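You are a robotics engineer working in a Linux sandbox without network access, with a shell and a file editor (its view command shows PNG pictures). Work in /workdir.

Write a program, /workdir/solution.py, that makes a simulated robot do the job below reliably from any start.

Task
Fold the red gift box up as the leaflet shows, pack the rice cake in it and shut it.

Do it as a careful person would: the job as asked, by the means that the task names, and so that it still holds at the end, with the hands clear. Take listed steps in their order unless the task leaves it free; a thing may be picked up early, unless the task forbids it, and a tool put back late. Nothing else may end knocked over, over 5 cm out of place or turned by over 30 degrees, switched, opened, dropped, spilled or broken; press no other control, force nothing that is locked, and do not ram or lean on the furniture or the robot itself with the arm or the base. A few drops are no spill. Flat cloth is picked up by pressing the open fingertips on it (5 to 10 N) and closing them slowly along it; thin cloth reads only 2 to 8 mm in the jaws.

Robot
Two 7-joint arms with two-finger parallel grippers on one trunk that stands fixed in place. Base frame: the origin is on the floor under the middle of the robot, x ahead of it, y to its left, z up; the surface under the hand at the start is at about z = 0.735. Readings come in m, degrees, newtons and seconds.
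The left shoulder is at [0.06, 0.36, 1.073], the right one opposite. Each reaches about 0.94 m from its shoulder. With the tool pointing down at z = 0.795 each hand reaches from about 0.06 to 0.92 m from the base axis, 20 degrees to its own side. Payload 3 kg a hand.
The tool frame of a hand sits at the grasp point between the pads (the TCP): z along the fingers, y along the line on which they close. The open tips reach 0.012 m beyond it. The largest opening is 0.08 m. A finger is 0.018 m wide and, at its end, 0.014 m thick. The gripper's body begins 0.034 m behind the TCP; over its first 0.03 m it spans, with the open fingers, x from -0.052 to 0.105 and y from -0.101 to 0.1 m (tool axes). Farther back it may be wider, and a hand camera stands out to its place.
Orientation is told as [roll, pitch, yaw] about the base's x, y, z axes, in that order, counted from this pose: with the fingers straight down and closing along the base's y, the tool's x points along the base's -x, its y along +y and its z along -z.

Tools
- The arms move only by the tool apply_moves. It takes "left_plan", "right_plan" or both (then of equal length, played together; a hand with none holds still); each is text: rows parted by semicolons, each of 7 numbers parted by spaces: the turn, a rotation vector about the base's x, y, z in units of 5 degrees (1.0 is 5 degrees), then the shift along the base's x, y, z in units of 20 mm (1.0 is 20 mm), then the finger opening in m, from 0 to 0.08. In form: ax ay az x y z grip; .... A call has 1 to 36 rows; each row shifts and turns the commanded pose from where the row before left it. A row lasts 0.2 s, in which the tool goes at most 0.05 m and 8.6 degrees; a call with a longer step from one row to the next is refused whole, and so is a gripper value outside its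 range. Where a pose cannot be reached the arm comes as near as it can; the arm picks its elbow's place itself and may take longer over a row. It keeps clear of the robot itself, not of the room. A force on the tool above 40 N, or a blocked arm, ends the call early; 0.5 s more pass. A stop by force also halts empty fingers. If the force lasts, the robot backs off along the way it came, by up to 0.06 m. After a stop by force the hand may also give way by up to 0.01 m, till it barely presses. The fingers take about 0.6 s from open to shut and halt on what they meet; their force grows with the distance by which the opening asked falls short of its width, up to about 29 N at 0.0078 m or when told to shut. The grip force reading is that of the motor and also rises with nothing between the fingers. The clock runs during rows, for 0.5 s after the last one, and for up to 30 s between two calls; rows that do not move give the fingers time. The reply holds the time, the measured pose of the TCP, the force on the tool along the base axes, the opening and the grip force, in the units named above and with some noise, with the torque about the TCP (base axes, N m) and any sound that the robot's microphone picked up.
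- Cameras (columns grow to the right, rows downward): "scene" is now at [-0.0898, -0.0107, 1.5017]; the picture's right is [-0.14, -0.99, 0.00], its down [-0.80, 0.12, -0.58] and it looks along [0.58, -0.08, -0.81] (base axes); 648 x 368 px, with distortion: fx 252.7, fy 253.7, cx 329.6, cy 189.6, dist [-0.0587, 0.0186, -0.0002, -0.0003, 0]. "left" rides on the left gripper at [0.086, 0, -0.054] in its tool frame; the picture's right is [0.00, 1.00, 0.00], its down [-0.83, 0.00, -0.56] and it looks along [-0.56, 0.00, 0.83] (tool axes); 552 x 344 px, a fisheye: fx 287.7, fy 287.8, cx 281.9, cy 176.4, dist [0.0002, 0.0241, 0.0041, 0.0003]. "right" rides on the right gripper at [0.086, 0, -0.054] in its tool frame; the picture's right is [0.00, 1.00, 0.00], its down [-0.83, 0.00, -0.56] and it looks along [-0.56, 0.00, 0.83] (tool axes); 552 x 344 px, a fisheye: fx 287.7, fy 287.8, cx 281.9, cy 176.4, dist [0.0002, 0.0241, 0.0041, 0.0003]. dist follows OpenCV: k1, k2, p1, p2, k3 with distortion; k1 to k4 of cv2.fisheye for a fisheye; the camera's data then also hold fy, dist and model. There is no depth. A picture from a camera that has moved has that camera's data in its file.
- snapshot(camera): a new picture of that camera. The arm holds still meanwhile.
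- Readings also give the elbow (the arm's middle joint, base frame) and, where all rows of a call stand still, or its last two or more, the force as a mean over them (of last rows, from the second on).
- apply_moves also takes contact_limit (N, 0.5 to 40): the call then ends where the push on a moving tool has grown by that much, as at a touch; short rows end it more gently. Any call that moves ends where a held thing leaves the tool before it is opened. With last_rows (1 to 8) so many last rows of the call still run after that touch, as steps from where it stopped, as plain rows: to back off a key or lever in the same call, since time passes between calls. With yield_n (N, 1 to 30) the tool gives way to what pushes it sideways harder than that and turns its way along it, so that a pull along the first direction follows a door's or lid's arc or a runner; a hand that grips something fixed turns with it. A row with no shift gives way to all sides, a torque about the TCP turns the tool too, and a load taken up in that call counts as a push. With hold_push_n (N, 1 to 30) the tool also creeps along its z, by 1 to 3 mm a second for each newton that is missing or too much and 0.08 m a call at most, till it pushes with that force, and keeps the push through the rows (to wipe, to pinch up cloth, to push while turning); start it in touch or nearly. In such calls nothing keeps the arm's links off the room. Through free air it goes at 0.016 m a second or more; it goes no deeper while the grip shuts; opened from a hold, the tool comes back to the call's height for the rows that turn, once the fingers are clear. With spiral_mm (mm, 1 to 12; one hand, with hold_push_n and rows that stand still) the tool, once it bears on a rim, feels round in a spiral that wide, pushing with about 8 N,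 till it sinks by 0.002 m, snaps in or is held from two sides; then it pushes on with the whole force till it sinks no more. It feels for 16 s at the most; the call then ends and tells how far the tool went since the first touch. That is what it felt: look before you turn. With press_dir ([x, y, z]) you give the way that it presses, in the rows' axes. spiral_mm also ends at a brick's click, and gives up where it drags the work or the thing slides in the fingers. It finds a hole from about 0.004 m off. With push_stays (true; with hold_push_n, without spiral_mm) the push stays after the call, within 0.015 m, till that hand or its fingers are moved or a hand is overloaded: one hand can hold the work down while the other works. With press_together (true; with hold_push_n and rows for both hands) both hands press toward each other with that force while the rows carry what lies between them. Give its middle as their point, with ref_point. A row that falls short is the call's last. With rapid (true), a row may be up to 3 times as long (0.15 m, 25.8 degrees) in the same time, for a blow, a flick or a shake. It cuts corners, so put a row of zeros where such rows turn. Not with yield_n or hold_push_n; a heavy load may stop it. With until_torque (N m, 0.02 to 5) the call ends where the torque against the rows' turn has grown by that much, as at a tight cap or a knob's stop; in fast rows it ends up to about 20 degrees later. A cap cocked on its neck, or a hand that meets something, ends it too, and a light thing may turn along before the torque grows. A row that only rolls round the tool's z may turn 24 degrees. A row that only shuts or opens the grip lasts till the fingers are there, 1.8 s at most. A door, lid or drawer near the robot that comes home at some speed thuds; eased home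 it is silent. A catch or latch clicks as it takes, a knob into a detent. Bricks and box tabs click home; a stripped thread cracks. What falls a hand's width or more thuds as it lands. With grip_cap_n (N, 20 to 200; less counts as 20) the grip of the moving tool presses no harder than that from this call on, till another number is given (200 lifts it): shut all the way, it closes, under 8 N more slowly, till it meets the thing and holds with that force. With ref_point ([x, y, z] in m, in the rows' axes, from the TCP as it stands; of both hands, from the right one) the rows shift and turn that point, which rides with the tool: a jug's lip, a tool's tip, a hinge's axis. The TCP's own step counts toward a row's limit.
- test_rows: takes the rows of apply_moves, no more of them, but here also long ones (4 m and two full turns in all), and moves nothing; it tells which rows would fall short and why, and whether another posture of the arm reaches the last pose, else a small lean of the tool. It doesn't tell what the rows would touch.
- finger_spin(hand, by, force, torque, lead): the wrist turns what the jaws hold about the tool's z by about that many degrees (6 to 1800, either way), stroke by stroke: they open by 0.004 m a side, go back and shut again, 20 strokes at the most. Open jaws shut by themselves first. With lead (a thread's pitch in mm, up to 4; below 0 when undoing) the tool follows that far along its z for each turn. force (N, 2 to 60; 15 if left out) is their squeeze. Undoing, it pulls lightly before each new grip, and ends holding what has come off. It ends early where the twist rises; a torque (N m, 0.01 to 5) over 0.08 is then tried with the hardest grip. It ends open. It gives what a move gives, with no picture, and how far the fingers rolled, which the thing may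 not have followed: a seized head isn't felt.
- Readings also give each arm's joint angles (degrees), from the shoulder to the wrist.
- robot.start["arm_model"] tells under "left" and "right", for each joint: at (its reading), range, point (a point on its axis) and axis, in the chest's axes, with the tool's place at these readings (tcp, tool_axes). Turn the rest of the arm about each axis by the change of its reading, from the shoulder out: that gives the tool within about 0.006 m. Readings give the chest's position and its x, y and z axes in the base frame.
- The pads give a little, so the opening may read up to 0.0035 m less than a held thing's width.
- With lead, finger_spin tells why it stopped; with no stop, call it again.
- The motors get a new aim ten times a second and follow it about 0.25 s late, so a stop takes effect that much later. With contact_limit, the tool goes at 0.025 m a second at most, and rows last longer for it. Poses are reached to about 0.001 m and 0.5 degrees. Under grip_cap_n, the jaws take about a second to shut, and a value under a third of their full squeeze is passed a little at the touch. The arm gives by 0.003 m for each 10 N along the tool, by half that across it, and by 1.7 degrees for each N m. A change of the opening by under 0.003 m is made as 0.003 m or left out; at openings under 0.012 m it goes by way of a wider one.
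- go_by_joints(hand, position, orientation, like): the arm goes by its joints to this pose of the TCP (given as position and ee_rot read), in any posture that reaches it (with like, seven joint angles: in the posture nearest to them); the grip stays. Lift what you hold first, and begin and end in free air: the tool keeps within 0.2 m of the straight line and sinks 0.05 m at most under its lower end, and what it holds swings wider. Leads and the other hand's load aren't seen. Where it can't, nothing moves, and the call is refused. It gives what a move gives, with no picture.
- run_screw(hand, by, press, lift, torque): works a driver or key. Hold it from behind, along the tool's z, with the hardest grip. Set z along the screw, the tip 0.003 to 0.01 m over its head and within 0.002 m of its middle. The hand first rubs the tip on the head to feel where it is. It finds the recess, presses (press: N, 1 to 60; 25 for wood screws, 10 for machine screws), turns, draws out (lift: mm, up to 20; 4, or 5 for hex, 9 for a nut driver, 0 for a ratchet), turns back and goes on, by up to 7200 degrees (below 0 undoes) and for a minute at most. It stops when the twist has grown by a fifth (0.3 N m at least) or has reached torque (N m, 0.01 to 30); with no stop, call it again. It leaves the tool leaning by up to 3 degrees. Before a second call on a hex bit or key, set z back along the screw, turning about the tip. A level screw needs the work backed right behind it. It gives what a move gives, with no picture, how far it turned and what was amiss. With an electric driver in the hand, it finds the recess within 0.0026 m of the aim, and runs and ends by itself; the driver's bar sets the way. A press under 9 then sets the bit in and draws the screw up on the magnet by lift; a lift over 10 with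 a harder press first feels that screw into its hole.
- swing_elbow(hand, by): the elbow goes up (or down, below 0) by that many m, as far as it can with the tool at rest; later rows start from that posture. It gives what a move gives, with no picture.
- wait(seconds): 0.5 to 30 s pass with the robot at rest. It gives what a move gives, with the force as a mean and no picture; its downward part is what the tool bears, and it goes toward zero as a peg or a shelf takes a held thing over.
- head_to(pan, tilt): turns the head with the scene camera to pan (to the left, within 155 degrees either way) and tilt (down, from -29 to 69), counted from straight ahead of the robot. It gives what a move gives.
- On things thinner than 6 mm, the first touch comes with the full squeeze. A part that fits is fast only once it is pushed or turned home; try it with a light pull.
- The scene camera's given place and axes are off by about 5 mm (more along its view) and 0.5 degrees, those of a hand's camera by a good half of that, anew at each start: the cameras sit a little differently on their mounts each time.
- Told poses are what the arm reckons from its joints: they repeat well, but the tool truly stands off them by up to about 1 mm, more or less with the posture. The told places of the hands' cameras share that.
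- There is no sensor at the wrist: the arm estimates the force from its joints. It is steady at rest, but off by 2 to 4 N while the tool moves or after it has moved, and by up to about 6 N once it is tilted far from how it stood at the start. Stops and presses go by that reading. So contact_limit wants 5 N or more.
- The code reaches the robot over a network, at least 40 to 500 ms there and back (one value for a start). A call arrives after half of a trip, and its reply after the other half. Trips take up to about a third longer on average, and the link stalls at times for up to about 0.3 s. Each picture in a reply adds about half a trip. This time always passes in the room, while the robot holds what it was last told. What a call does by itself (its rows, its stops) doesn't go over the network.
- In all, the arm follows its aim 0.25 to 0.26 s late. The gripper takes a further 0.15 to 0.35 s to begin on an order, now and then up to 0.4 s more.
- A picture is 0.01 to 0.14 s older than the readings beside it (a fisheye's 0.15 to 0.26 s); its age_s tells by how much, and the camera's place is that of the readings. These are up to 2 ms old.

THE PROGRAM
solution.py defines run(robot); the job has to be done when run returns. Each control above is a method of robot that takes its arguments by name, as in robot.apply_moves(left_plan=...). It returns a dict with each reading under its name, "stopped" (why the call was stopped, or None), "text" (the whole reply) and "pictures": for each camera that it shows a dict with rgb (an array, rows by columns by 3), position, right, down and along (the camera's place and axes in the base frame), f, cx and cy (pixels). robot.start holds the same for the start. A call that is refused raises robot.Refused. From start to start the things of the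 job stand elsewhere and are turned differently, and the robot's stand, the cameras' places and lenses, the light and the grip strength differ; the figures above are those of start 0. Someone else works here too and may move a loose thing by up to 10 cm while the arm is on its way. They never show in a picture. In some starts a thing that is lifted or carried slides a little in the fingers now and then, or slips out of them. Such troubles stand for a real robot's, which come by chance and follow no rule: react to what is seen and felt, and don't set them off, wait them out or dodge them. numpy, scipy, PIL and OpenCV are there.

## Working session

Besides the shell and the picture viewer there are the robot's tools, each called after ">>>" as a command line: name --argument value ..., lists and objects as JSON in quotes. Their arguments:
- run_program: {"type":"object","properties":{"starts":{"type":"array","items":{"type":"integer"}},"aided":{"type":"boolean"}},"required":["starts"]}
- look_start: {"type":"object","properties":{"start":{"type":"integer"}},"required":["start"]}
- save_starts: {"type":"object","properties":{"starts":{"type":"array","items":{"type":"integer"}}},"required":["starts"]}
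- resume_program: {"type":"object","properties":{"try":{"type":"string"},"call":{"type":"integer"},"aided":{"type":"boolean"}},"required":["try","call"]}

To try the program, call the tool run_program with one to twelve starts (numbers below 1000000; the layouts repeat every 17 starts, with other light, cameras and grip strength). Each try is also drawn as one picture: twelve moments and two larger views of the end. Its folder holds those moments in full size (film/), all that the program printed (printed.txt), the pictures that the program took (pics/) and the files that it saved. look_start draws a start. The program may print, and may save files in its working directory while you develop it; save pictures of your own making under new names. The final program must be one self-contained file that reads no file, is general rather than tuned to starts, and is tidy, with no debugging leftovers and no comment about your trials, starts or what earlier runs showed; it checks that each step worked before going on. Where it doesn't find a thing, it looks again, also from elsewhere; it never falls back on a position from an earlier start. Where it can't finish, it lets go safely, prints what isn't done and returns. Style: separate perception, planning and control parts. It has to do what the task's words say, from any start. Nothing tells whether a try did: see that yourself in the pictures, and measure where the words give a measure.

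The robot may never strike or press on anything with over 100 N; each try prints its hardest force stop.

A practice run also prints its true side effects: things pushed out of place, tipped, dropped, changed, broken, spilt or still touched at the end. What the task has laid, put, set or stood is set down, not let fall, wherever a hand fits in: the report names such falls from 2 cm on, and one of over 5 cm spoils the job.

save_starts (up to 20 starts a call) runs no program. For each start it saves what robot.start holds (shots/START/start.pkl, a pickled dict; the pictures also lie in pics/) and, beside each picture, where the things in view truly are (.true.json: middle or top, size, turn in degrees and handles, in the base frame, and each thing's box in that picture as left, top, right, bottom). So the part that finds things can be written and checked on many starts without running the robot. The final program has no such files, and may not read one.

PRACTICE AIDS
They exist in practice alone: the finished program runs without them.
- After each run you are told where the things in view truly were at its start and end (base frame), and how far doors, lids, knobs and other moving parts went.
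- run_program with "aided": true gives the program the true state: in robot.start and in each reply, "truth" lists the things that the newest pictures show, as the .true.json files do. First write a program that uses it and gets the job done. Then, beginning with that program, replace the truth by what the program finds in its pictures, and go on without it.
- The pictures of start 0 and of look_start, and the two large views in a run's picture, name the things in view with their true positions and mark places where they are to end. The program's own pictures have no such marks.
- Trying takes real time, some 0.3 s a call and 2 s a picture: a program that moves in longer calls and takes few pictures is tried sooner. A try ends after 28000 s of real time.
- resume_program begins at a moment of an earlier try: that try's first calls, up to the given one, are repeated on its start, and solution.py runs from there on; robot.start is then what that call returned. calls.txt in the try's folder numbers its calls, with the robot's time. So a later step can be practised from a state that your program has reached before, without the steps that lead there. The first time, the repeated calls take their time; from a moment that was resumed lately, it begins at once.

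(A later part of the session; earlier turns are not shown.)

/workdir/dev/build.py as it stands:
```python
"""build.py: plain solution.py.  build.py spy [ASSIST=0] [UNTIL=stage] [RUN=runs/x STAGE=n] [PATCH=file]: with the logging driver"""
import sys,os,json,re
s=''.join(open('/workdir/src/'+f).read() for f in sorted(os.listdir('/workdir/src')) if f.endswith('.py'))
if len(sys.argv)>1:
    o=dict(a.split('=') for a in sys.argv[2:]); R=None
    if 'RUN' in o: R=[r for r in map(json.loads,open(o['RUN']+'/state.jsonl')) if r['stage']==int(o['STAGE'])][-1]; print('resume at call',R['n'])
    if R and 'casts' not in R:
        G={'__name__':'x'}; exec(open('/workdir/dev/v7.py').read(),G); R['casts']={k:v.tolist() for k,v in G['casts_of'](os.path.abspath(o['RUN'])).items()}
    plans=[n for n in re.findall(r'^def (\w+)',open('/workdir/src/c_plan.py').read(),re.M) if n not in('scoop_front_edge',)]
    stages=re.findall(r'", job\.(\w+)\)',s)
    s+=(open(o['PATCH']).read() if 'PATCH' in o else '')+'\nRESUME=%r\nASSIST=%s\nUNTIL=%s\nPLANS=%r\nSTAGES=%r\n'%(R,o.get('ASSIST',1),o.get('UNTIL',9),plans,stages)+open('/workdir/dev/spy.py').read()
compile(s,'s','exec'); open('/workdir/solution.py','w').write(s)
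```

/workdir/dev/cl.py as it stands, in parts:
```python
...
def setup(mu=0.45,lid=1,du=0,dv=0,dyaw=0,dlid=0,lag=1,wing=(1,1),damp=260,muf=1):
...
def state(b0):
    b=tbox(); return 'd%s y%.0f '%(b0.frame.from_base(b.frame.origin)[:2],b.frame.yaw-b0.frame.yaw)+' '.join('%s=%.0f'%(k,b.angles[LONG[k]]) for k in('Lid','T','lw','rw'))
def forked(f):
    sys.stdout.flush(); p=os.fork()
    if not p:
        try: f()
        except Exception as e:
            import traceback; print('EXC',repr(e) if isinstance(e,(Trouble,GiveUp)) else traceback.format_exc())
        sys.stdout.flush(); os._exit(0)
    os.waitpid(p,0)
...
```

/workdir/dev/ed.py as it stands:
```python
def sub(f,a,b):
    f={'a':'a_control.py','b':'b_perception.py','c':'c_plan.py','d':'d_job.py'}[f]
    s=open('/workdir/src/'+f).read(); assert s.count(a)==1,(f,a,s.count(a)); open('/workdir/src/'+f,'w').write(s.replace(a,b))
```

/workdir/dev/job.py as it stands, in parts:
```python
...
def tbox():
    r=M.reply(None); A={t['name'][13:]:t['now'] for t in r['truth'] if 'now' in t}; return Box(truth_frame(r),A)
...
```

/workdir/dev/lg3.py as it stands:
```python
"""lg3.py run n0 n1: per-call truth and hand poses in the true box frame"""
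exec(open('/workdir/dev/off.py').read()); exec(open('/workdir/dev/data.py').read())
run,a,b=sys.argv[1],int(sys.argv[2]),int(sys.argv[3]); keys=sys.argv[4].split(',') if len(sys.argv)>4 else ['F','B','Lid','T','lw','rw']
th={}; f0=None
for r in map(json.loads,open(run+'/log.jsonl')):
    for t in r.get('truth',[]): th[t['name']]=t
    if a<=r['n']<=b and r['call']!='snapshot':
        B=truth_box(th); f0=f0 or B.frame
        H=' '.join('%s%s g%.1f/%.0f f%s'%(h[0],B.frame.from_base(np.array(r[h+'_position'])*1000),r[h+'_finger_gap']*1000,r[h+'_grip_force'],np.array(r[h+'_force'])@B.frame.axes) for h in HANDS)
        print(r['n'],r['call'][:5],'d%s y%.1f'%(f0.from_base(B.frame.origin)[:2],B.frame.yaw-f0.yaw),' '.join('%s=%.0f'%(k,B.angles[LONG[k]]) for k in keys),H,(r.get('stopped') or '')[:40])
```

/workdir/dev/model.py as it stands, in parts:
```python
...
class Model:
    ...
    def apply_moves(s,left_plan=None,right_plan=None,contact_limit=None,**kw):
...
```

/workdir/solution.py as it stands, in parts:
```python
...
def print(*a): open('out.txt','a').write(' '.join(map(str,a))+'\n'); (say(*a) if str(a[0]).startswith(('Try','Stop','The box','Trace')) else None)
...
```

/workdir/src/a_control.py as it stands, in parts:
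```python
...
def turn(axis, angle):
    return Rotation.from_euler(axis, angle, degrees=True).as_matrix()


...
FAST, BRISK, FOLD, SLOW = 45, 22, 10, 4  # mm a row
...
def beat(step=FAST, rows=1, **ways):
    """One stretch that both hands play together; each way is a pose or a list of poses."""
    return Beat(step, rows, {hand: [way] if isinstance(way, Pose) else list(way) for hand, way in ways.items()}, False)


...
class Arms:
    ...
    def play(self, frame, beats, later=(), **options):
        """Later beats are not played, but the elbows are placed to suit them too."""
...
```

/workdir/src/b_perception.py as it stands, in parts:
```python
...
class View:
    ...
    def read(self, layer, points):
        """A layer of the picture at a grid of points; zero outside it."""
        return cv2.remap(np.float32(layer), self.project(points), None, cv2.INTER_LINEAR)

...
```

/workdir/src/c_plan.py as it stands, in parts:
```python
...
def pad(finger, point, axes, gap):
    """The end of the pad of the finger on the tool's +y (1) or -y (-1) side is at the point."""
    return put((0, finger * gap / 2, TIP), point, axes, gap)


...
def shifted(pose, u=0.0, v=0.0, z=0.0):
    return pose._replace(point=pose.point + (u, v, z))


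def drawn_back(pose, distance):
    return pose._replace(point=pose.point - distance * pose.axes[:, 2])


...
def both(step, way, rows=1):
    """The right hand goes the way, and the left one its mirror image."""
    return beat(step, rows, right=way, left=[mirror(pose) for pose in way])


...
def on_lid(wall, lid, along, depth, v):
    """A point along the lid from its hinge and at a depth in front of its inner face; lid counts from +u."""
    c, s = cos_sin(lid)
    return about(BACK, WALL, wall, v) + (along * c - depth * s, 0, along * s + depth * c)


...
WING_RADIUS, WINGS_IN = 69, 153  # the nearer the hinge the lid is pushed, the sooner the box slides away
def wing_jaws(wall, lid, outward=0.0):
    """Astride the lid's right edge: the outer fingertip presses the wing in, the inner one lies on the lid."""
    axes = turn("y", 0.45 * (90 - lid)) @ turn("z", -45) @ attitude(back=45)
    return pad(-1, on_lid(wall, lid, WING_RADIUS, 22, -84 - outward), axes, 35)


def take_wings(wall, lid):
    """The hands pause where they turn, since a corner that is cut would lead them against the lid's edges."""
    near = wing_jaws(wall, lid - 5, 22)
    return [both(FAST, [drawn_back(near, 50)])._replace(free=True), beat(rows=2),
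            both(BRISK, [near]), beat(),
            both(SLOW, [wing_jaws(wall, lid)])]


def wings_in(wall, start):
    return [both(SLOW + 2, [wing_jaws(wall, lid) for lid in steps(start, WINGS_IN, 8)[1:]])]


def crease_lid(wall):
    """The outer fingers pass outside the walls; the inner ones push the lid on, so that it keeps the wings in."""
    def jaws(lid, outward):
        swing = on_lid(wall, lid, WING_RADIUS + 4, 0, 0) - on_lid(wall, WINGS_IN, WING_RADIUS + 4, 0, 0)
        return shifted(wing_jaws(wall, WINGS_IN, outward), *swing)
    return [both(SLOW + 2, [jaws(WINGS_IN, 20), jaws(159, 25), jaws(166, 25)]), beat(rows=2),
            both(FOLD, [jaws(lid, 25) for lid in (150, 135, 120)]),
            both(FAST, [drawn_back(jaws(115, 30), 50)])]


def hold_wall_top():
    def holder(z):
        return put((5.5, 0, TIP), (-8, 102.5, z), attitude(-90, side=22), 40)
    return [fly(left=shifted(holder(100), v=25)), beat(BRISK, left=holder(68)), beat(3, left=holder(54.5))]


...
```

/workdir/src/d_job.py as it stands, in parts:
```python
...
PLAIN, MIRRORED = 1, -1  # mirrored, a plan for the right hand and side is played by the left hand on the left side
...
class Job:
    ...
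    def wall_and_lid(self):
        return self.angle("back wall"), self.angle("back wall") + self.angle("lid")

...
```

```bash
cd /workdir && cat > dev/rp.py <<'E'
"""rp.py run n chunk: solution.py replays call n of a run in chunks of rows, logging"""
import sys,json
run,n,chunk=sys.argv[1],int(sys.argv[2]),sys.argv[3]
a=[r for r in map(json.loads,open(run+'/log.jsonl')) if r['n']==n][0]['args']
open('/workdir/solution.py','w').write('''import json
A=%r; CUTS=%s; N=%d
def run(robot):
    n=N
    def log(r,k):
        nonlocal n
        open('log.jsonl','a').write(json.dumps({'n':n,'call':'apply_moves','args':k,**{k:v for k,v in r.items() if k not in('pictures','arm_model')}},default=lambda a:a.tolist())+'\\n'); n+=1
    n-=1; log(robot.start,{})
    for i,j in zip(CUTS,CUTS[1:]):
        k={h:';'.join(v.split(';')[i:j]) for h,v in A.items()}; log(robot.apply_moves(**k),k)
'''%(a,chunk,n))
E
python3 dev/rp.py runs/098_start725 235 "[0,4,7,9,11,13,15,18,21,27]"; python3 - <<'E'
import json
for r in map(json.loads,open('/workdir/runs/098_start725/log.jsonl')):
    if r['n']==235:
        for a,b in zip(*[v.split(';') for v in r['args'].values()]): print(' '.join('%6.2f'%float(x) for x in a.split()[:6]),'|',' '.join('%6.2f'%float(x) for x in b.split()[:6]))
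        print(r['text'][-600:])
E
```

```text
 -0.02  -0.42   0.00  -0.25   0.01  -0.15 |  -0.02  -0.42  -0.00  -0.25   0.01  -0.15
 -0.02  -0.42  -0.00  -0.25   0.01  -0.16 |  -0.02  -0.42   0.00  -0.25   0.01  -0.16
 -0.02  -0.42   0.00  -0.23   0.01  -0.18 |  -0.02  -0.42  -0.00  -0.23   0.01  -0.18
 -0.02  -0.42   0.00  -0.21   0.01  -0.20 |  -0.02  -0.42  -0.00  -0.21   0.01  -0.20
 -0.02  -0.42  -0.00  -0.20   0.01  -0.21 |  -0.02  -0.42   0.00  -0.20   0.01  -0.21
 -0.02  -0.43   0.00  -0.17   0.01  -0.23 |  -0.02  -0.43  -0.00  -0.17   0.01  -0.23
 -0.02  -0.43  -0.00  -0.16   0.01  -0.24 |  -0.02  -0.43   0.00  -0.16   0.01  -0.24
 -0.02  -0.43   0.00  -0.14   0.01  -0.26 |  -0.02  -0.43  -0.00  -0.14   0.01  -0.26
 -0.02  -0.43   0.00  -0.11   0.00  -0.27 |  -0.02  -0.43  -0.00  -0.11   0.00  -0.27
 -0.02  -0.44  -0.00  -0.10   0.00  -0.27 |  -0.02  -0.44   0.00  -0.10   0.00  -0.27
  0.00   0.00  -0.00   0.01   0.27   0.00 |   0.00   0.00   0.00  -0.01  -0.27   0.00
 -0.00  -0.00   0.00   0.01   0.27   0.00 |   0.00   0.00   0.00  -0.01  -0.27   0.00
  0.00   0.00   0.00   0.01   0.27   0.00 |   0.00   0.00   0.00  -0.01  -0.27   0.00
  0.00   0.00   0.00  -0.02   0.23  -0.07 |   0.00   0.00   0.00  -0.04  -0.23  -0.07
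  0.00   0.00   0.00  -0.09   0.15  -0.21 |   0.00   0.00   0.00  -0.10  -0.15  -0.21
  0.00   0.00   0.00  -0.08   0.06  -0.24 |   0.00   0.00   0.00  -0.09  -0.05  -0.24
  0.00   0.00   0.00  -0.08   0.00  -0.26 |   0.00   0.00   0.00  -0.08   0.00  -0.26
  0.00   0.00   0.00   0.00   0.00   0.00 |   0.00   0.00   0.00   0.00   0.00   0.00
  0.00   0.00   0.00   0.00   0.00   0.00 |   0.00   0.00   0.00   0.00   0.00   0.00
  0.00   0.00   0.00   0.18  -0.01   0.45 |   0.00   0.00   0.00   0.18  -0.01   0.45
  0.00   0.00   0.00   0.18  -0.01   0.45 |   0.00   0.00   0.00   0.18  -0.01   0.45
  0.00   0.00   0.00   0.29  -0.01   0.39 |   0.00   0.00   0.00   0.29  -0.01   0.39
  0.00   0.00   0.00   0.30  -0.01   0.39 |   0.00   0.00   0.00   0.30  -0.01   0.39
  0.00   0.00   0.00   0.38  -0.02   0.30 |   0.00   0.00   0.00   0.38  -0.02   0.30
  0.00   0.00   0.00   0.39  -0.02   0.30 |   0.00   0.00   0.00   0.39  -0.02   0.30
  0.00   0.00   0.00   0.30   0.74   1.15 |   0.00   0.00   0.00   0.24  -0.76   1.15
  0.00   0.00   0.00   0.30   0.74   1.15 |   0.00   0.00   0.00   0.24  -0.76   1.15
position: [0.4957, -0.3019, 0.9074]
right_ee_rot: [21.2, 22.8, -35.1]
right_force: [-0.1, -2.7, -0.3]
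right_ft_torque: [0.1, -0.22, 0.07]
right_finger_gap: 0.035
right_grip_force: 0.1
right_joint angles: [-83.7, 14.5, 82.0, 144.8, 23.9, 41.9, 19.2]
right_elbow: [0.1511, -0.441, 1.3758]
left joints allow a turn about the tool's z of: [320.0, -80.0]
right joints allow a turn about the tool's z of: [110.0, -290.0]
chest position: [0.0002, -0.0001, 1.0731]
chest axes: [[1.0, 0.0, -0.0001], [0.0, 1.0, 0.0001], [0.0001, -0.0001, 1.0]]
head pan, tilt: [-1.9, 51.1]
stops so far: 1, the hardest at 40 N
```

>>> resume_program --try "098_start725" --call 234 --aided true

```text
start 725: the program ran to its end; ended at 438 s after 9 calls; force stops 0; side effects: none; picture: runs/100_start725/film.png
truly, at the start (base frame, m): red gift box middle [0.421, -0.139, 0.745], turned -89.0 degrees; rice cake middle [0.598, 0.118, 0.765], turned 64.0 degrees; red gift box inside top [0.425, -0.139, 0.747], turned -89.0 degrees; red gift box left inner wall middle [0.418, 0.054, 0.745], turned to -0.0 degrees (shut 90.0, open 0.0); red gift box left wall top middle [0.419, 0.022, 0.745], turned to -0.0 degrees (shut 90.0, open 0.0); red gift box right inner wall middle [0.423, -0.332, 0.745], turned to -0.0 degrees (shut 90.0, open 0.0); red gift box right lid wing middle [0.572, -0.245, 0.745], turned to 0.0 degrees (shut 90.0, open 0.0); red gift box right back ear middle [0.497, -0.253, 0.745], turned to 0.0 degrees (shut 90.0, open 0.0); red gift box left back ear middle [0.494, -0.023, 0.745], turned to 0.0 degrees (shut 90.0, open 0.0); red gift box right wall top middle [0.423, -0.3, 0.745], turned to -0.0 degrees (shut 90.0, open 0.0); red gift box left outer wall middle [0.419, -0.011, 0.745], turned to 0.0 degrees (shut 90.0, open 0.0); red gift box left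 lid wing middle [0.569, -0.029, 0.745], turned to 0.0 degrees (shut 90.0, open 0.0); red gift box right outer wall middle [0.422, -0.267, 0.745], turned to 0.0 degrees (shut 90.0, open 0.0); red gift box left front ear middle [0.345, -0.025, 0.745], turned to -0.0 degrees (shut 90.0, open 0.0); red gift box right front ear middle [0.348, -0.255, 0.745], turned to -0.0 degrees (shut 90.0, open 0.0); red gift box lid middle [0.571, -0.137, 0.745], turned to -0.0 degrees (shut 90.0, open 0.0)
truly, at the end (base frame, m): red gift box middle [0.466, -0.152, 0.745], turned -92.0 degrees; rice cake middle [0.479, -0.154, 0.769], turned 88.0 degrees; red gift box inside top [0.47, -0.152, 0.747], turned -92.0 degrees; red gift box left lid wing middle [0.479, -0.061, 0.839], turned to 78.0 degrees (shut 90.0, open 0.0); red gift box right lid wing middle [0.474, -0.243, 0.839], turned to 79.3 degrees (shut 90.0, open 0.0); red gift box left wall top middle [0.468, -0.057, 0.804], turned to 89.0 degrees (shut 90.0, open 0.0); red gift box right wall top middle [0.463, -0.247, 0.805], turned to 82.5 degrees (shut 90.0, open 0.0); red gift box tuck flap middle [0.454, -0.151, 0.891], turned to 64.9 degrees (shut 90.0, open 0.0); red gift box lid middle [0.496, -0.153, 0.847], turned to 19.2 degrees (shut 90.0, open 0.0); red gift box left outer wall middle [0.468, -0.053, 0.775], turned to 89.5 degrees (shut 90.0, open 0.0); red gift box right outer wall middle [0.463, -0.25, 0.775], turned to 89.6 degrees (shut 90.0, open 0.0); red gift box right inner wall middle [0.463, -0.243, 0.777], turned to 96.7 degrees (shut 90.0, open 0.0); red gift box right front ear middle [0.436, -0.246, 0.773], turned to 89.4 degrees (shut 90.0, open 0.0); red gift box back wall middle [0.512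, -0.153, 0.775], turned to 91.1 degrees (shut 90.0, open 0.0); red gift box front wall middle [0.419, -0.15, 0.775], turned to 89.5 degrees (shut 90.0, open 0.0); gift box work board middle [0.606, -0.137, 0.739], turned -89.0 degrees
truly, parts that move: red gift box left inner wall turns from 90 (shut) to 0 (open) degrees: -0 at the start, -0 to 90.3 on the way, 90.3 at the end; red gift box left wall top turns from 90 (shut) to 0 (open) degrees: -0 at the start, -0 to 89 on the way, 89 at the end; red gift box right inner wall turns from 90 (shut) to 0 (open) degrees: -0 at the start, -0 to 96.7 on the way, 96.7 at the end; red gift box right lid wing turns from 90 (shut) to 0 (open) degrees: 0 at the start, 0 to 104.9 on the way, 79.3 at the end; red gift box right back ear turns from 90 (shut) to 0 (open) degrees: 0 at the start, 0 to 0 on the way, 0 at the end; red gift box left back ear turns from 90 (shut) to 0 (open) degrees: 0 at the start, 0 to 0 on the way, 0 at the end; red gift box right wall top turns from 90 (shut) to 0 (open) degrees: -0 at the start, -0 to 82.5 on the way, 82.5 at the end; red gift box left outer wall turns from 90 (shut) to 0 (open) degrees: 0 at the start, 0 to 89.5 on the way, 89.5 at the end
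```

```bash
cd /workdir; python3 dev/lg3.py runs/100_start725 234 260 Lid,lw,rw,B
```

```text
234 apply d[0. 0.] y0.0 Lid=10 lw=114 rw=104 B=91 l[ 32.  76. 131.] g35.7/0 f[ 1. -2. -1.] r[ 31. -81. 131.] g35.0/1 f[-1. -2.  0.] 
235 apply d[-1.  1.] y-1.0 Lid=29 lw=115 rw=103 B=91 l[ 13.  75. 117.] g35.3/1 f[ 2.  0. -1.] r[ 14. -82. 117.] g35.0/1 f[ 0. -1.  1.] 
236 apply d[-1.  1.] y-1.0 Lid=44 lw=116 rw=104 B=91 l[  2.  76. 104.] g35.3/1 f[1. 1. 3.] r[  3. -82. 104.] g35.0/1 f[ 0. -3.  0.] 
237 apply d[-1.  1.] y-1.0 Lid=55 lw=119 rw=105 B=91 l[-3. 75. 94.] g35.3/2 f[0. 1. 3.] r[ -2. -82.  94.] g35.0/0 f[-2. -3.  1.] 
238 apply d[-1.  3.] y-1.0 Lid=61 lw=113 rw=88 B=91 l[-4. 77. 88.] g35.7/2 f[ 1. -3.  2.] r[ -4. -89.  88.] g35.0/0 f[-1. -2.  1.] 
239 apply d[-1. 11.] y0.0 Lid=61 lw=104 rw=88 B=91 l[-3. 81. 88.] g35.3/1 f[ 2. -2.  1.] r[  -5. -107.   88.] g35.0/0 f[-3. -2.  1.] 
240 apply d[-1. 14.] y0.0 Lid=67 lw=94 rw=88 B=91 l[-5. 84. 83.] g35.7/2 f[ 2. -4.  5.] r[  -8. -118.   82.] g35.0/0 f[-1. -2.  0.] 
241 apply d[-2. 14.] y0.0 Lid=70 lw=94 rw=88 B=91 l[-5. 85. 82.] g33.9/0 f[ 5. -4. 24.] r[  -9. -119.   73.] g35.0/1 f[ 1. -2.  4.] 
242 apply d[-2. 14.] y0.0 Lid=58 lw=88 rw=88 B=91 l[-0. 87. 90.] g35.3/0 f[2. 0. 0.] r[  -3. -119.   91.] g35.0/0 f[-2. -3.  1.] 
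243 apply d[-2. 14.] y0.0 Lid=19 lw=78 rw=79 B=91 l[ 37. 116. 163.] g35.0/0 f[ 1.  1. -2.] r[  36. -149.  164.] g35.0/0 f[-0. -1. -0.] 
```

```bash
cd /workdir && cat > /tmp/v2.py <<'E'
def touched(): return ' '.join('%s=%.0f'%kv for kv in sorted(ACC.items()) if kv[0][0]=='!' or kv[1]>0.8 and re.search('[LR](tip|sha|bod|bla|cam|sta|l7)',kv[0]) and not re.search(r'tip./(Lid|lw|rw)|Lid/.tip',kv[0]) or 'cake' in kv[0] and 'floor' not in kv[0])
PH=[dict(mu=.35,lid=1.3,wing=(.6,.6),muf=1.2),dict(mu=.25,lid=2,wing=(.6,.6),muf=1)]
for e in(dict(),dict(dlid=6),dict(dlid=-6),dict(dv=4),dict(dyaw=2),dict(dyaw=-2,dv=-3),dict(du=4),dict(du=-4,dlid=4,dyaw=1)):
  for c in PH:
    def f():
        setup(**c,**e); b0=tbox(); w,l=job.wall_and_lid(); out=[]
        job.play(PLAIN,take_wings(w,l)+wings_in(w,l)); out.append(state(b0)+' '+touched())
        job.play(PLAIN,crease_lid(w)); out.append(state(b0)+' '+touched()); print(e,' | '.join(out))
    forked(f)
E
export OMP_NUM_THREADS=1 OPENBLAS_NUM_THREADS=1; ls /tmp/cl_* ; time python3 dev/cl.py 3 /tmp/v2.py | cut -c1-220
python3 - <<'E'
exec(open('/workdir/dev/ed.py').read())
s=open('/workdir/src/c_plan.py').read()
old=s[s.index('def crease_lid(wall):'):s.index('def hold_wall_top():')]
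sub('c',old,'''def crease_lid(wall):
    """The outer fingers swing clear of the walls; the inner ones push the lid on, so that it keeps the wings in.

    The inner fingertips stay on their spots meanwhile, or they would drag the box sideways.
    """
    def jaws(lid, opened=1.0):
        axes = turn("y", 24 * opened) @ wing_jaws(wall, WINGS_IN).axes
        return pad(1, on_lid(wall, lid, 55, 1.5, -59), axes, 35 + 35 * opened)
    return [*(both(SLOW + 2, [jaws(WINGS_IN, opened)]) for opened in np.linspace(0, 1, 7)[1:]),
            both(SLOW + 2, [jaws(160), jaws(168)]), beat(rows=2),
            both(FOLD, [jaws(lid) for lid in (150, 135, 120)]),
            both(FAST, [drawn_back(shifted(jaws(110), v=-25), 50)])]


''')
E
echo NEW; python3 dev/cl.py 3 /tmp/v2.py | cut -c1-220
```

```text
/tmp/cl_2.pkl
{} d[2. 0.] y0 Lid=67 T=64 lw=103 rw=102  | d[3. 0.] y0 Lid=43 T=64 lw=87 rw=87 
{} d[3. 0.] y0 Lid=64 T=64 lw=104 rw=103  | d[3. 0.] y0 Lid=41 T=64 lw=87 rw=87 
{'dlid': 6} d[2. 0.] y0 Lid=67 T=64 lw=103 rw=103  | d[3. 0.] y0 Lid=43 T=64 lw=87 rw=87 
{'dlid': 6} d[3. 0.] y0 Lid=64 T=64 lw=105 rw=104  | d[3. 1.] y0 Lid=41 T=64 lw=87 rw=87 
{'dlid': -6} d[1. 0.] y0 Lid=64 T=64 lw=107 rw=107  | d[ 1. -0.] y0 Lid=43 T=64 lw=87 rw=87 
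{'dlid': -6} d[3. 0.] y0 Lid=64 T=64 lw=104 rw=104  | d[ 3. -0.] y0 Lid=41 T=64 lw=87 rw=87 
{'dv': 4} d[2. 2.] y0 Lid=67 T=64 lw=97 rw=108  | d[ 3. -1.] y0 Lid=43 T=64 lw=87 rw=87 
{'dv': 4} d[3. 3.] y0 Lid=64 T=64 lw=100 rw=107  | d[3. 1.] y0 Lid=41 T=64 lw=87 rw=87 
{'dyaw': 2} d[ 2. -2.] y0 Lid=66 T=64 lw=94 rw=113  | d[ 1. 14.] y-0 Lid=39 T=64 lw=86 rw=86 Ltip+/lt=16
{'dyaw': 2} d[ 2. -1.] y0 Lid=63 T=64 lw=99 rw=112  | d[ 5. 15.] y-2 Lid=37 T=64 lw=86 rw=86 Ltip+/lt=16
{'dyaw': -2, 'dv': -3} d[ 2. -1.] y-0 Lid=65 T=64 lw=113 rw=94  | d[  6. -19.] y4 Lid=39 T=64 lw=86 rw=86 Rtip-/rt=20
{'dyaw': -2, 'dv': -3} d[ 2. -2.] y0 Lid=63 T=64 lw=112 rw=98  | d[  6. -18.] y2 Lid=36 T=64 lw=86 rw=86 Rtip-/rt=17
{'du': 4} d[3. 0.] y0 Lid=66 T=64 lw=107 rw=107  | d[ 4. -0.] y0 Lid=43 T=64 lw=87 rw=87 
{'du': 4} d[2. 0.] y0 Lid=62 T=64 lw=110 rw=110  | d[ 0. -0.] y-0 Lid=41 T=64 lw=87 rw=87 
{'du': -4, 'dlid': 4, 'dyaw': 1} d[ 0. -5.] y1 Lid=66 T=64 lw=87 rw=115  | d[ 0. -8.] y1 Lid=43 T=64 lw=87 rw=87 
{'du': -4, 'dlid': 4, 'dyaw': 1} d[0. 0.] y1 Lid=64 T=64 lw=103 rw=102  | d[-1.  0.] y1 Lid=41 T=64 lw=87 rw=87 
NEW
{} d[2. 0.] y0 Lid=67 T=64 lw=103 rw=102  | d[-1.  0.] y-0 Lid=43 T=64 lw=87 rw=87 
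{} d[3. 0.] y0 Lid=64 T=64 lw=104 rw=103  | d[-0.  0.] y-0 Lid=41 T=64 lw=87 rw=87 
{'dlid': 6} d[2. 0.] y0 Lid=67 T=64 lw=103 rw=102  | d[-1.  0.] y-0 Lid=43 T=64 lw=87 rw=87 
{'dlid': 6} d[3. 0.] y0 Lid=64 T=64 lw=105 rw=104  | d[-1.  0.] y-0 Lid=41 T=64 lw=87 rw=87 
{'dlid': -6} d[1. 0.] y0 Lid=64 T=64 lw=107 rw=107  | d[-3.  0.] y-0 Lid=43 T=64 lw=87 rw=87 
{'dlid': -6} d[3. 0.] y0 Lid=64 T=64 lw=104 rw=104  | d[-1.  0.] y-0 Lid=41 T=64 lw=87 rw=87 
{'dv': 4} d[2. 2.] y0 Lid=67 T=64 lw=97 rw=108  | d[-0.  2.] y0 Lid=43 T=64 lw=87 rw=87 
{'dv': 4} d[3. 3.] y0 Lid=64 T=64 lw=100 rw=107  | d[-0.  3.] y0 Lid=41 T=64 lw=87 rw=87 
{'dyaw': 2} d[ 2. -2.] y0 Lid=66 T=64 lw=94 rw=113  | d[ 0. -2.] y-0 Lid=43 T=64 lw=87 rw=87 
{'dyaw': 2} d[ 2. -1.] y0 Lid=63 T=64 lw=99 rw=112  | d[-1. -2.] y-1 Lid=41 T=64 lw=87 rw=87 
{'dyaw': -2, 'dv': -3} d[ 2. -1.] y-0 Lid=65 T=64 lw=113 rw=94  | d[ 1. -0.] y0 Lid=43 T=64 lw=87 rw=87 
{'dyaw': -2, 'dv': -3} d[ 2. -2.] y0 Lid=63 T=64 lw=112 rw=99  | d[-1. -1.] y1 Lid=41 T=64 lw=87 rw=87 
{'du': 4} d[3. 0.] y0 Lid=66 T=64 lw=107 rw=107  | d[-0.  0.] y-0 Lid=43 T=64 lw=87 rw=87 
{'du': 4} d[2. 0.] y0 Lid=62 T=64 lw=110 rw=110  | d[-2.  0.] y-0 Lid=41 T=64 lw=87 rw=87 
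{'du': -4, 'dlid': 4, 'dyaw': 1} d[ 0. -5.] y1 Lid=66 T=64 lw=87 rw=115  | d[-3. -4.] y0 Lid=43 T=64 lw=87 rw=87 
{'du': -4, 'dlid': 4, 'dyaw': 1} d[0. 0.] y1 Lid=64 T=64 lw=103 rw=103  | d[-4.  0.] y1 Lid=41 T=64 lw=87 rw=87 
real	0m59.902s
user	0m59.599s
sys	0m0.212s
```

```bash
cd /workdir && ls && ls runs | tail -5 && wc -l src/*.py
```

```text
__pycache__
dev
pics
runs
shots
solution.py
src
start0
098_start723
098_start724
098_start725
099_start725
100_start725
  380 src/a_control.py
  514 src/b_perception.py
  701 src/c_plan.py
  569 src/d_job.py
 2164 total
```

```bash
cd /workdir && grep -n "def crease_lid" -A48 src/d_job.py
```

```text
(no output)
```

```bash
cd /workdir && grep -n "crease_lid" src/*.py && grep -n "def crease_lid" -A32 src/c_plan.py; sed -n '/def shut/,$p' src/d_job.py
```

```text
src/c_plan.py:629:def crease_lid(wall):
src/d_job.py:510:        self.play(PLAIN, take_wings(wall, lid) + wings_in(wall, lid) + crease_lid(wall))
629:def crease_lid(wall):
630-    """The outer fingers swing clear of the walls; the inner ones push the lid on, so that it keeps the wings in.
631-
632-    The inner fingertips stay on their spots meanwhile, or they would drag the box sideways.
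633-    """
634-    def jaws(lid, opened=1.0):
635-        axes = turn("y", 24 * opened) @ wing_jaws(wall, WINGS_IN).axes
636-        return pad(1, on_lid(wall, lid, 55, 1.5, -59), axes, 35 + 35 * opened)
637-    return [*(both(SLOW + 2, [jaws(WINGS_IN, opened)]) for opened in np.linspace(0, 1, 7)[1:]),
638-            both(SLOW + 2, [jaws(160), jaws(168)]), beat(rows=2),
639-            both(FOLD, [jaws(lid) for lid in (150, 135, 120)]),
640-            both(FAST, [drawn_back(shifted(jaws(110), v=-25), 50)])]
641-
642-
643-def hold_wall_top():
644-    def holder(z):
645-        return put((5.5, 0, TIP), (-8, 102.5, z), attitude(-90, side=22), 40)
646-    return [fly(left=shifted(holder(100), v=25)), beat(BRISK, left=holder(68)), beat(3, left=holder(54.5))]
647-
648-
649-RIDGE_GAP, RIDGE_LEAN = 31, 28
650-
651-
652-def ridge_jaws(wall, lid, fold, lean, gap, radius=38):
653-    """The right hand is astride the ridge between lid and tuck flap, with its front pad's end on the flap."""
654-    return pad(1, on_tuck(wall, lid, fold, radius, 5), attitude(90, back=-lean, side=-15), gap)
655-
656-
657-def take_ridge(wall, lid, fold):
658-    """The front finger folds the tuck flap under the lid, which stays up until the flap has passed the front wall."""
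659-    start = ridge_jaws(wall, lid, fold, RIDGE_LEAN, 56, 40)
660-    arc = [ridge_jaws(wall, *angles, RIDGE_LEAN, 56, 40) for angles in ((lid, 80), (134, 95), (138, 110), (143, 122))]
661-    return [fly(right=drawn_back(start, 50)), beat(BRISK, right=drawn_back(start, 8)), beat(SLOW, right=[start, *arc])]
    def shut_lid(self):
        self.attempt("shut the lid", self.close_lid)

    def close_lid(self):
        if self.angle("lid") < 30:
            self.attempt("guide the wings into the box", self.guide_wings)
        if self.angle("lid") < 62:
            self.hold_wall_top()
            self.tuck_flap_in()
        if not self.lid_stays_down():
            return False
        self.play(MIRRORED, press_lid_home())
        return self.lid_stays_down() and self.angle("lid") > 85.5

    def guide_wings(self):
        wall, lid = self.wall_and_lid()
        self.play(PLAIN, take_wings(wall, lid) + wings_in(wall, lid) + crease_lid(wall))
        self.expect({"left lid wing": 87, "right lid wing": 87, "tuck flap": 63}, -4)
        return self.folded("lid", 38, 30)

    def hold_wall_top(self):
        """The hand's body pushes the lid on as it comes down, which may shift the box from under the fingertips."""
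        for _ in range(2):
            before = self.box.frame
            self.play(MIRRORED, hold_wall_top())
            self.expect({"lid": max(self.angle("lid"), 41)}, 2)
            self.look()
            if abs(before.from_base(self.box.frame.origin)[1]) < 4:
                break
        self.bear_down(MIRRORED, "left", 20)

    def tuck_flap_in(self):
        wall, lid = self.wall_and_lid()
        fold = min(self.angle("tuck flap"), 64)
        self.play(MIRRORED, take_ridge(wall, lid, fold) + lower_lid(wall) + tuck_in(wall) + press_lid())

    def lid_stays_down(self):
        """With both hands clear, the lid springs up again unless its flap is in the box."""
        self.park_hands()
        self.expect({"lid": 90, "tuck flap": 88})
        self.look(["lid"])
        down = lid_is_down(self.box, self.eyes.views())
        if not down:
            self.expect({"lid": 46, "tuck flap": 48})
            self.look(["lid", "tuck flap"])
        return down

    def let_go(self):
        if self.cake and hold_now(self.now(PLAIN)):
            self.put_cake_back()
        now = self.arms.aimed(GROUND)
        self.arms.play(GROUND, [beat(**{hand: now[hand]._replace(gap=max(now[hand].gap, 24)) for hand in HANDS})])
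        for _ in range(2):
            self.arms.play(GROUND, draw_back(self.arms.aimed(GROUND), HANDS))


def run(robot):
    job = Job(robot)
    stages = [("finding the things", job.make_room),
              ("front and back wall", job.fold_long_walls),
              ("ears", job.fold_ears),
              ("outer walls", job.raise_outer_walls),
              ("inner walls", job.fold_double_walls),
              ("opening the lid", job.open_lid),
              ("packing the rice cake", job.pack_cake),
              ("lid wings and tuck flap", job.fold_lid_flaps),
              ("shutting the lid", job.shut_lid)]
    for index, (_, stage) in enumerate(stages):
        try:
            stage()
        except (GiveUp, Trouble) as reason:
            print(f"Stopped: {reason}. Not done: {', '.join(name for name, _ in stages[index:])}.")
            with contextlib.suppress(Trouble):
                job.let_go()
            return
    print("The box is folded, packed and shut.")
```

```bash
cd /workdir && export OMP_NUM_THREADS=1 OPENBLAS_NUM_THREADS=1 && python3 dev/build.py spy ASSIST=0 RUN=runs/098_start725 STAGE=8
```

```text
resume at call 233
```

>>> resume_program --try "098_start725" --call 233 --aided true

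```text
start 725: the program ran to its end; ended at 474 s after 30 calls; force stops 0; side effects: none; picture: runs/101_start725/film.png
truly, at the start (base frame, m): red gift box middle [0.421, -0.139, 0.745], turned -89.0 degrees; rice cake middle [0.598, 0.118, 0.765], turned 64.0 degrees; red gift box inside top [0.425, -0.139, 0.747], turned -89.0 degrees; red gift box left inner wall middle [0.418, 0.054, 0.745], turned to -0.0 degrees (shut 90.0, open 0.0); red gift box left wall top middle [0.419, 0.022, 0.745], turned to -0.0 degrees (shut 90.0, open 0.0); red gift box right inner wall middle [0.423, -0.332, 0.745], turned to -0.0 degrees (shut 90.0, open 0.0); red gift box right lid wing middle [0.572, -0.245, 0.745], turned to 0.0 degrees (shut 90.0, open 0.0); red gift box right back ear middle [0.497, -0.253, 0.745], turned to 0.0 degrees (shut 90.0, open 0.0); red gift box left back ear middle [0.494, -0.023, 0.745], turned to 0.0 degrees (shut 90.0, open 0.0); red gift box right wall top middle [0.423, -0.3, 0.745], turned to -0.0 degrees (shut 90.0, open 0.0); red gift box left outer wall middle [0.419, -0.011, 0.745], turned to 0.0 degrees (shut 90.0, open 0.0); red gift box left lid wing middle [0.569, -0.029, 0.745], turned to 0.0 degrees (shut 90.0, open 0.0); red gift box right outer wall middle [0.422, -0.267, 0.745], turned to 0.0 degrees (shut 90.0, open 0.0); red gift box left front ear middle [0.345, -0.025, 0.745], turned to -0.0 degrees (shut 90.0, open 0.0); red gift box right front ear middle [0.348, -0.255, 0.745], turned to -0.0 degrees (shut 90.0, open 0.0); red gift box lid middle [0.571, -0.137, 0.745], turned to -0.0 degrees (shut 90.0, open 0.0)
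truly, at the end (base frame, m): red gift box left wall top middle [0.471, -0.071, 0.804], turned to 89.0 degrees (shut 90.0, open 0.0); red gift box right wall top middle [0.464, -0.261, 0.805], turned to 82.5 degrees (shut 90.0, open 0.0); red gift box left outer wall middle [0.471, -0.068, 0.775], turned to 89.5 degrees (shut 90.0, open 0.0); red gift box right outer wall middle [0.464, -0.265, 0.775], turned to 89.6 degrees (shut 90.0, open 0.0); red gift box left inner wall middle [0.471, -0.075, 0.776], turned to 90.3 degrees (shut 90.0, open 0.0); red gift box right inner wall middle [0.464, -0.258, 0.777], turned to 96.7 degrees (shut 90.0, open 0.0); red gift box lid middle [0.469, -0.166, 0.803], turned to 91.5 degrees (shut 90.0, open 0.0); red gift box front wall middle [0.421, -0.165, 0.775], turned to 89.6 degrees (shut 90.0, open 0.0); gift box work board middle [0.606, -0.137, 0.739], turned -89.0 degrees; gift box leaflet middle [0.785, -0.134, 0.877], turned -89.0 degrees
truly, parts that move: red gift box left inner wall turns from 90 (shut) to 0 (open) degrees: -0 at the start, -0 to 90.3 on the way, 90.3 at the end; red gift box left wall top turns from 90 (shut) to 0 (open) degrees: -0 at the start, -0 to 89 on the way, 89 at the end; red gift box right inner wall turns from 90 (shut) to 0 (open) degrees: -0 at the start, -0 to 96.7 on the way, 96.7 at the end; red gift box right lid wing turns from 90 (shut) to 0 (open) degrees: 0 at the start, 0 to 105.2 on the way, 88.9 at the end; red gift box right back ear turns from 90 (shut) to 0 (open) degrees: 0 at the start, 0 to 0 on the way, 0 at the end; red gift box left back ear turns from 90 (shut) to 0 (open) degrees: 0 at the start, 0 to 0 on the way, 0 at the end; red gift box right wall top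 turns from 90 (shut) to 0 (open) degrees: -0 at the start, -0 to 82.5 on the way, 82.5 at the end; red gift box left outer wall turns from 90 (shut) to 0 (open) degrees: 0 at the start, 0 to 89.5 on the way, 89.5 at the end
The box is folded, packed and shut.
```

```bash
cd /workdir && cat runs/101_start725/out.txt | cut -c1-230 | tail -40
```

```text
236 take_wings+wings_in+crease_lid t=433 d[-11.   1.] y0 t0 | F=90 B=91 Lid=35 T=60 lfe=89 lw=87 lo=90 lt=89 li=90 rfe=89 rw=87 ro=90 rt=82 ri=97 cake[-129.  -32.   25.] y87 t96 | l[-1. -1. -2.] g70.0/0 r[-4. -3.  0.] g70.0/0 HOP
    look 239 1.2s guess[ 7. -1. -0.] got[ 1.  0. -1.]  
240 hold_wall_top~ t=440 d[1. 1.] y2 t0 | Lid=41 cake[-126.  -31.   25.] y89 t96 | l[ 0. -1. -2.] g70.0/0 r[-6. -5. 18.] g40.3/1 
    look 243 0.4s guess[ 1. -1. -2.] got[ 1.  1. -1.]  
246 take_ridge+lower_lid+tuck_in+press_lid~ t=458 d[ 1. -1.] y0 t0 | Lid=90 T=89 cake[-125.  -31.   25.] y88 t96 | l[ 1. -0. -1.] g30.8/0 r[ 1. -3. 18.] g39.9/0 STOP stopped in row 16 (left hand): the held thing left the tool; the
247 park t=460 d[ 0. -1.] y0 t0 |  cake[-126.  -31.   25.] y88 t96 | l[ 2. -1. -1.] g30.8/0 r[ 0. -2. -0.] g39.9/0 
248 park~ t=462 d[ 0. -1.] y0 t0 |  | l[ 1. -2. -0.] g39.9/0 r[-0. -1. -2.] g39.9/0 
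    look 251 0.7s guess[-0.  1. -0.] got[ 1. -1. -0.]  
    down True
255 press_lid_home~ t=470 d[-1.  1.] y0 t0 |  | l[ 1. -0. -2.] g0.0/33 r[-1. -1.  2.] g39.9/0 
256 park t=470 d[-1.  1.] y0 t0 |  | l[ 1. -1. -2.] g0.0/33 r[-0. -2.  1.] g39.9/0 
257 park~ t=472 d[-1.  1.] y0 t0 |  | l[ 0. -1. -2.] g39.9/0 r[-2.  1. -1.] g39.9/0 
    look 260 0.8s guess[ 1. -1. -0.] got[ 1. -1.  0.]  
    down True
The box is folded, packed and shut.
```

```bash
cd /workdir && export OMP_NUM_THREADS=1 OPENBLAS_NUM_THREADS=1 && python3 dev/build.py spy ASSIST=0 && ls -la solution.py && sed -n 1,30p dev/build.py
```

```text
-rw-r--r-- 1 agent agent 108036 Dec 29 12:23 solution.py
"""build.py: plain solution.py.  build.py spy [ASSIST=0] [UNTIL=stage] [RUN=runs/x STAGE=n] [PATCH=file]: with the logging driver"""
import sys,os,json,re
s=''.join(open('/workdir/src/'+f).read() for f in sorted(os.listdir('/workdir/src')) if f.endswith('.py'))
if len(sys.argv)>1:
    o=dict(a.split('=') for a in sys.argv[2:]); R=None
    if 'RUN' in o: R=[r for r in map(json.loads,open(o['RUN']+'/state.jsonl')) if r['stage']==int(o['STAGE'])][-1]; print('resume at call',R['n'])
    if R and 'casts' not in R:
        G={'__name__':'x'}; exec(open('/workdir/dev/v7.py').read(),G); R['casts']={k:v.tolist() for k,v in G['casts_of'](os.path.abspath(o['RUN'])).items()}
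    plans=[n for n in re.findall(r'^def (\w+)',open('/workdir/src/c_plan.py').read(),re.M) if n not in('scoop_front_edge',)]
    stages=re.findall(r'", job\.(\w+)\)',s)
    s+=(open(o['PATCH']).read() if 'PATCH' in o else '')+'\nRESUME=%r\nASSIST=%s\nUNTIL=%s\nPLANS=%r\nSTAGES=%r\n'%(R,o.get('ASSIST',1),o.get('UNTIL',9),plans,stages)+open('/workdir/dev/spy.py').read()
compile(s,'s','exec'); open('/workdir/solution.py','w').write(s)
```

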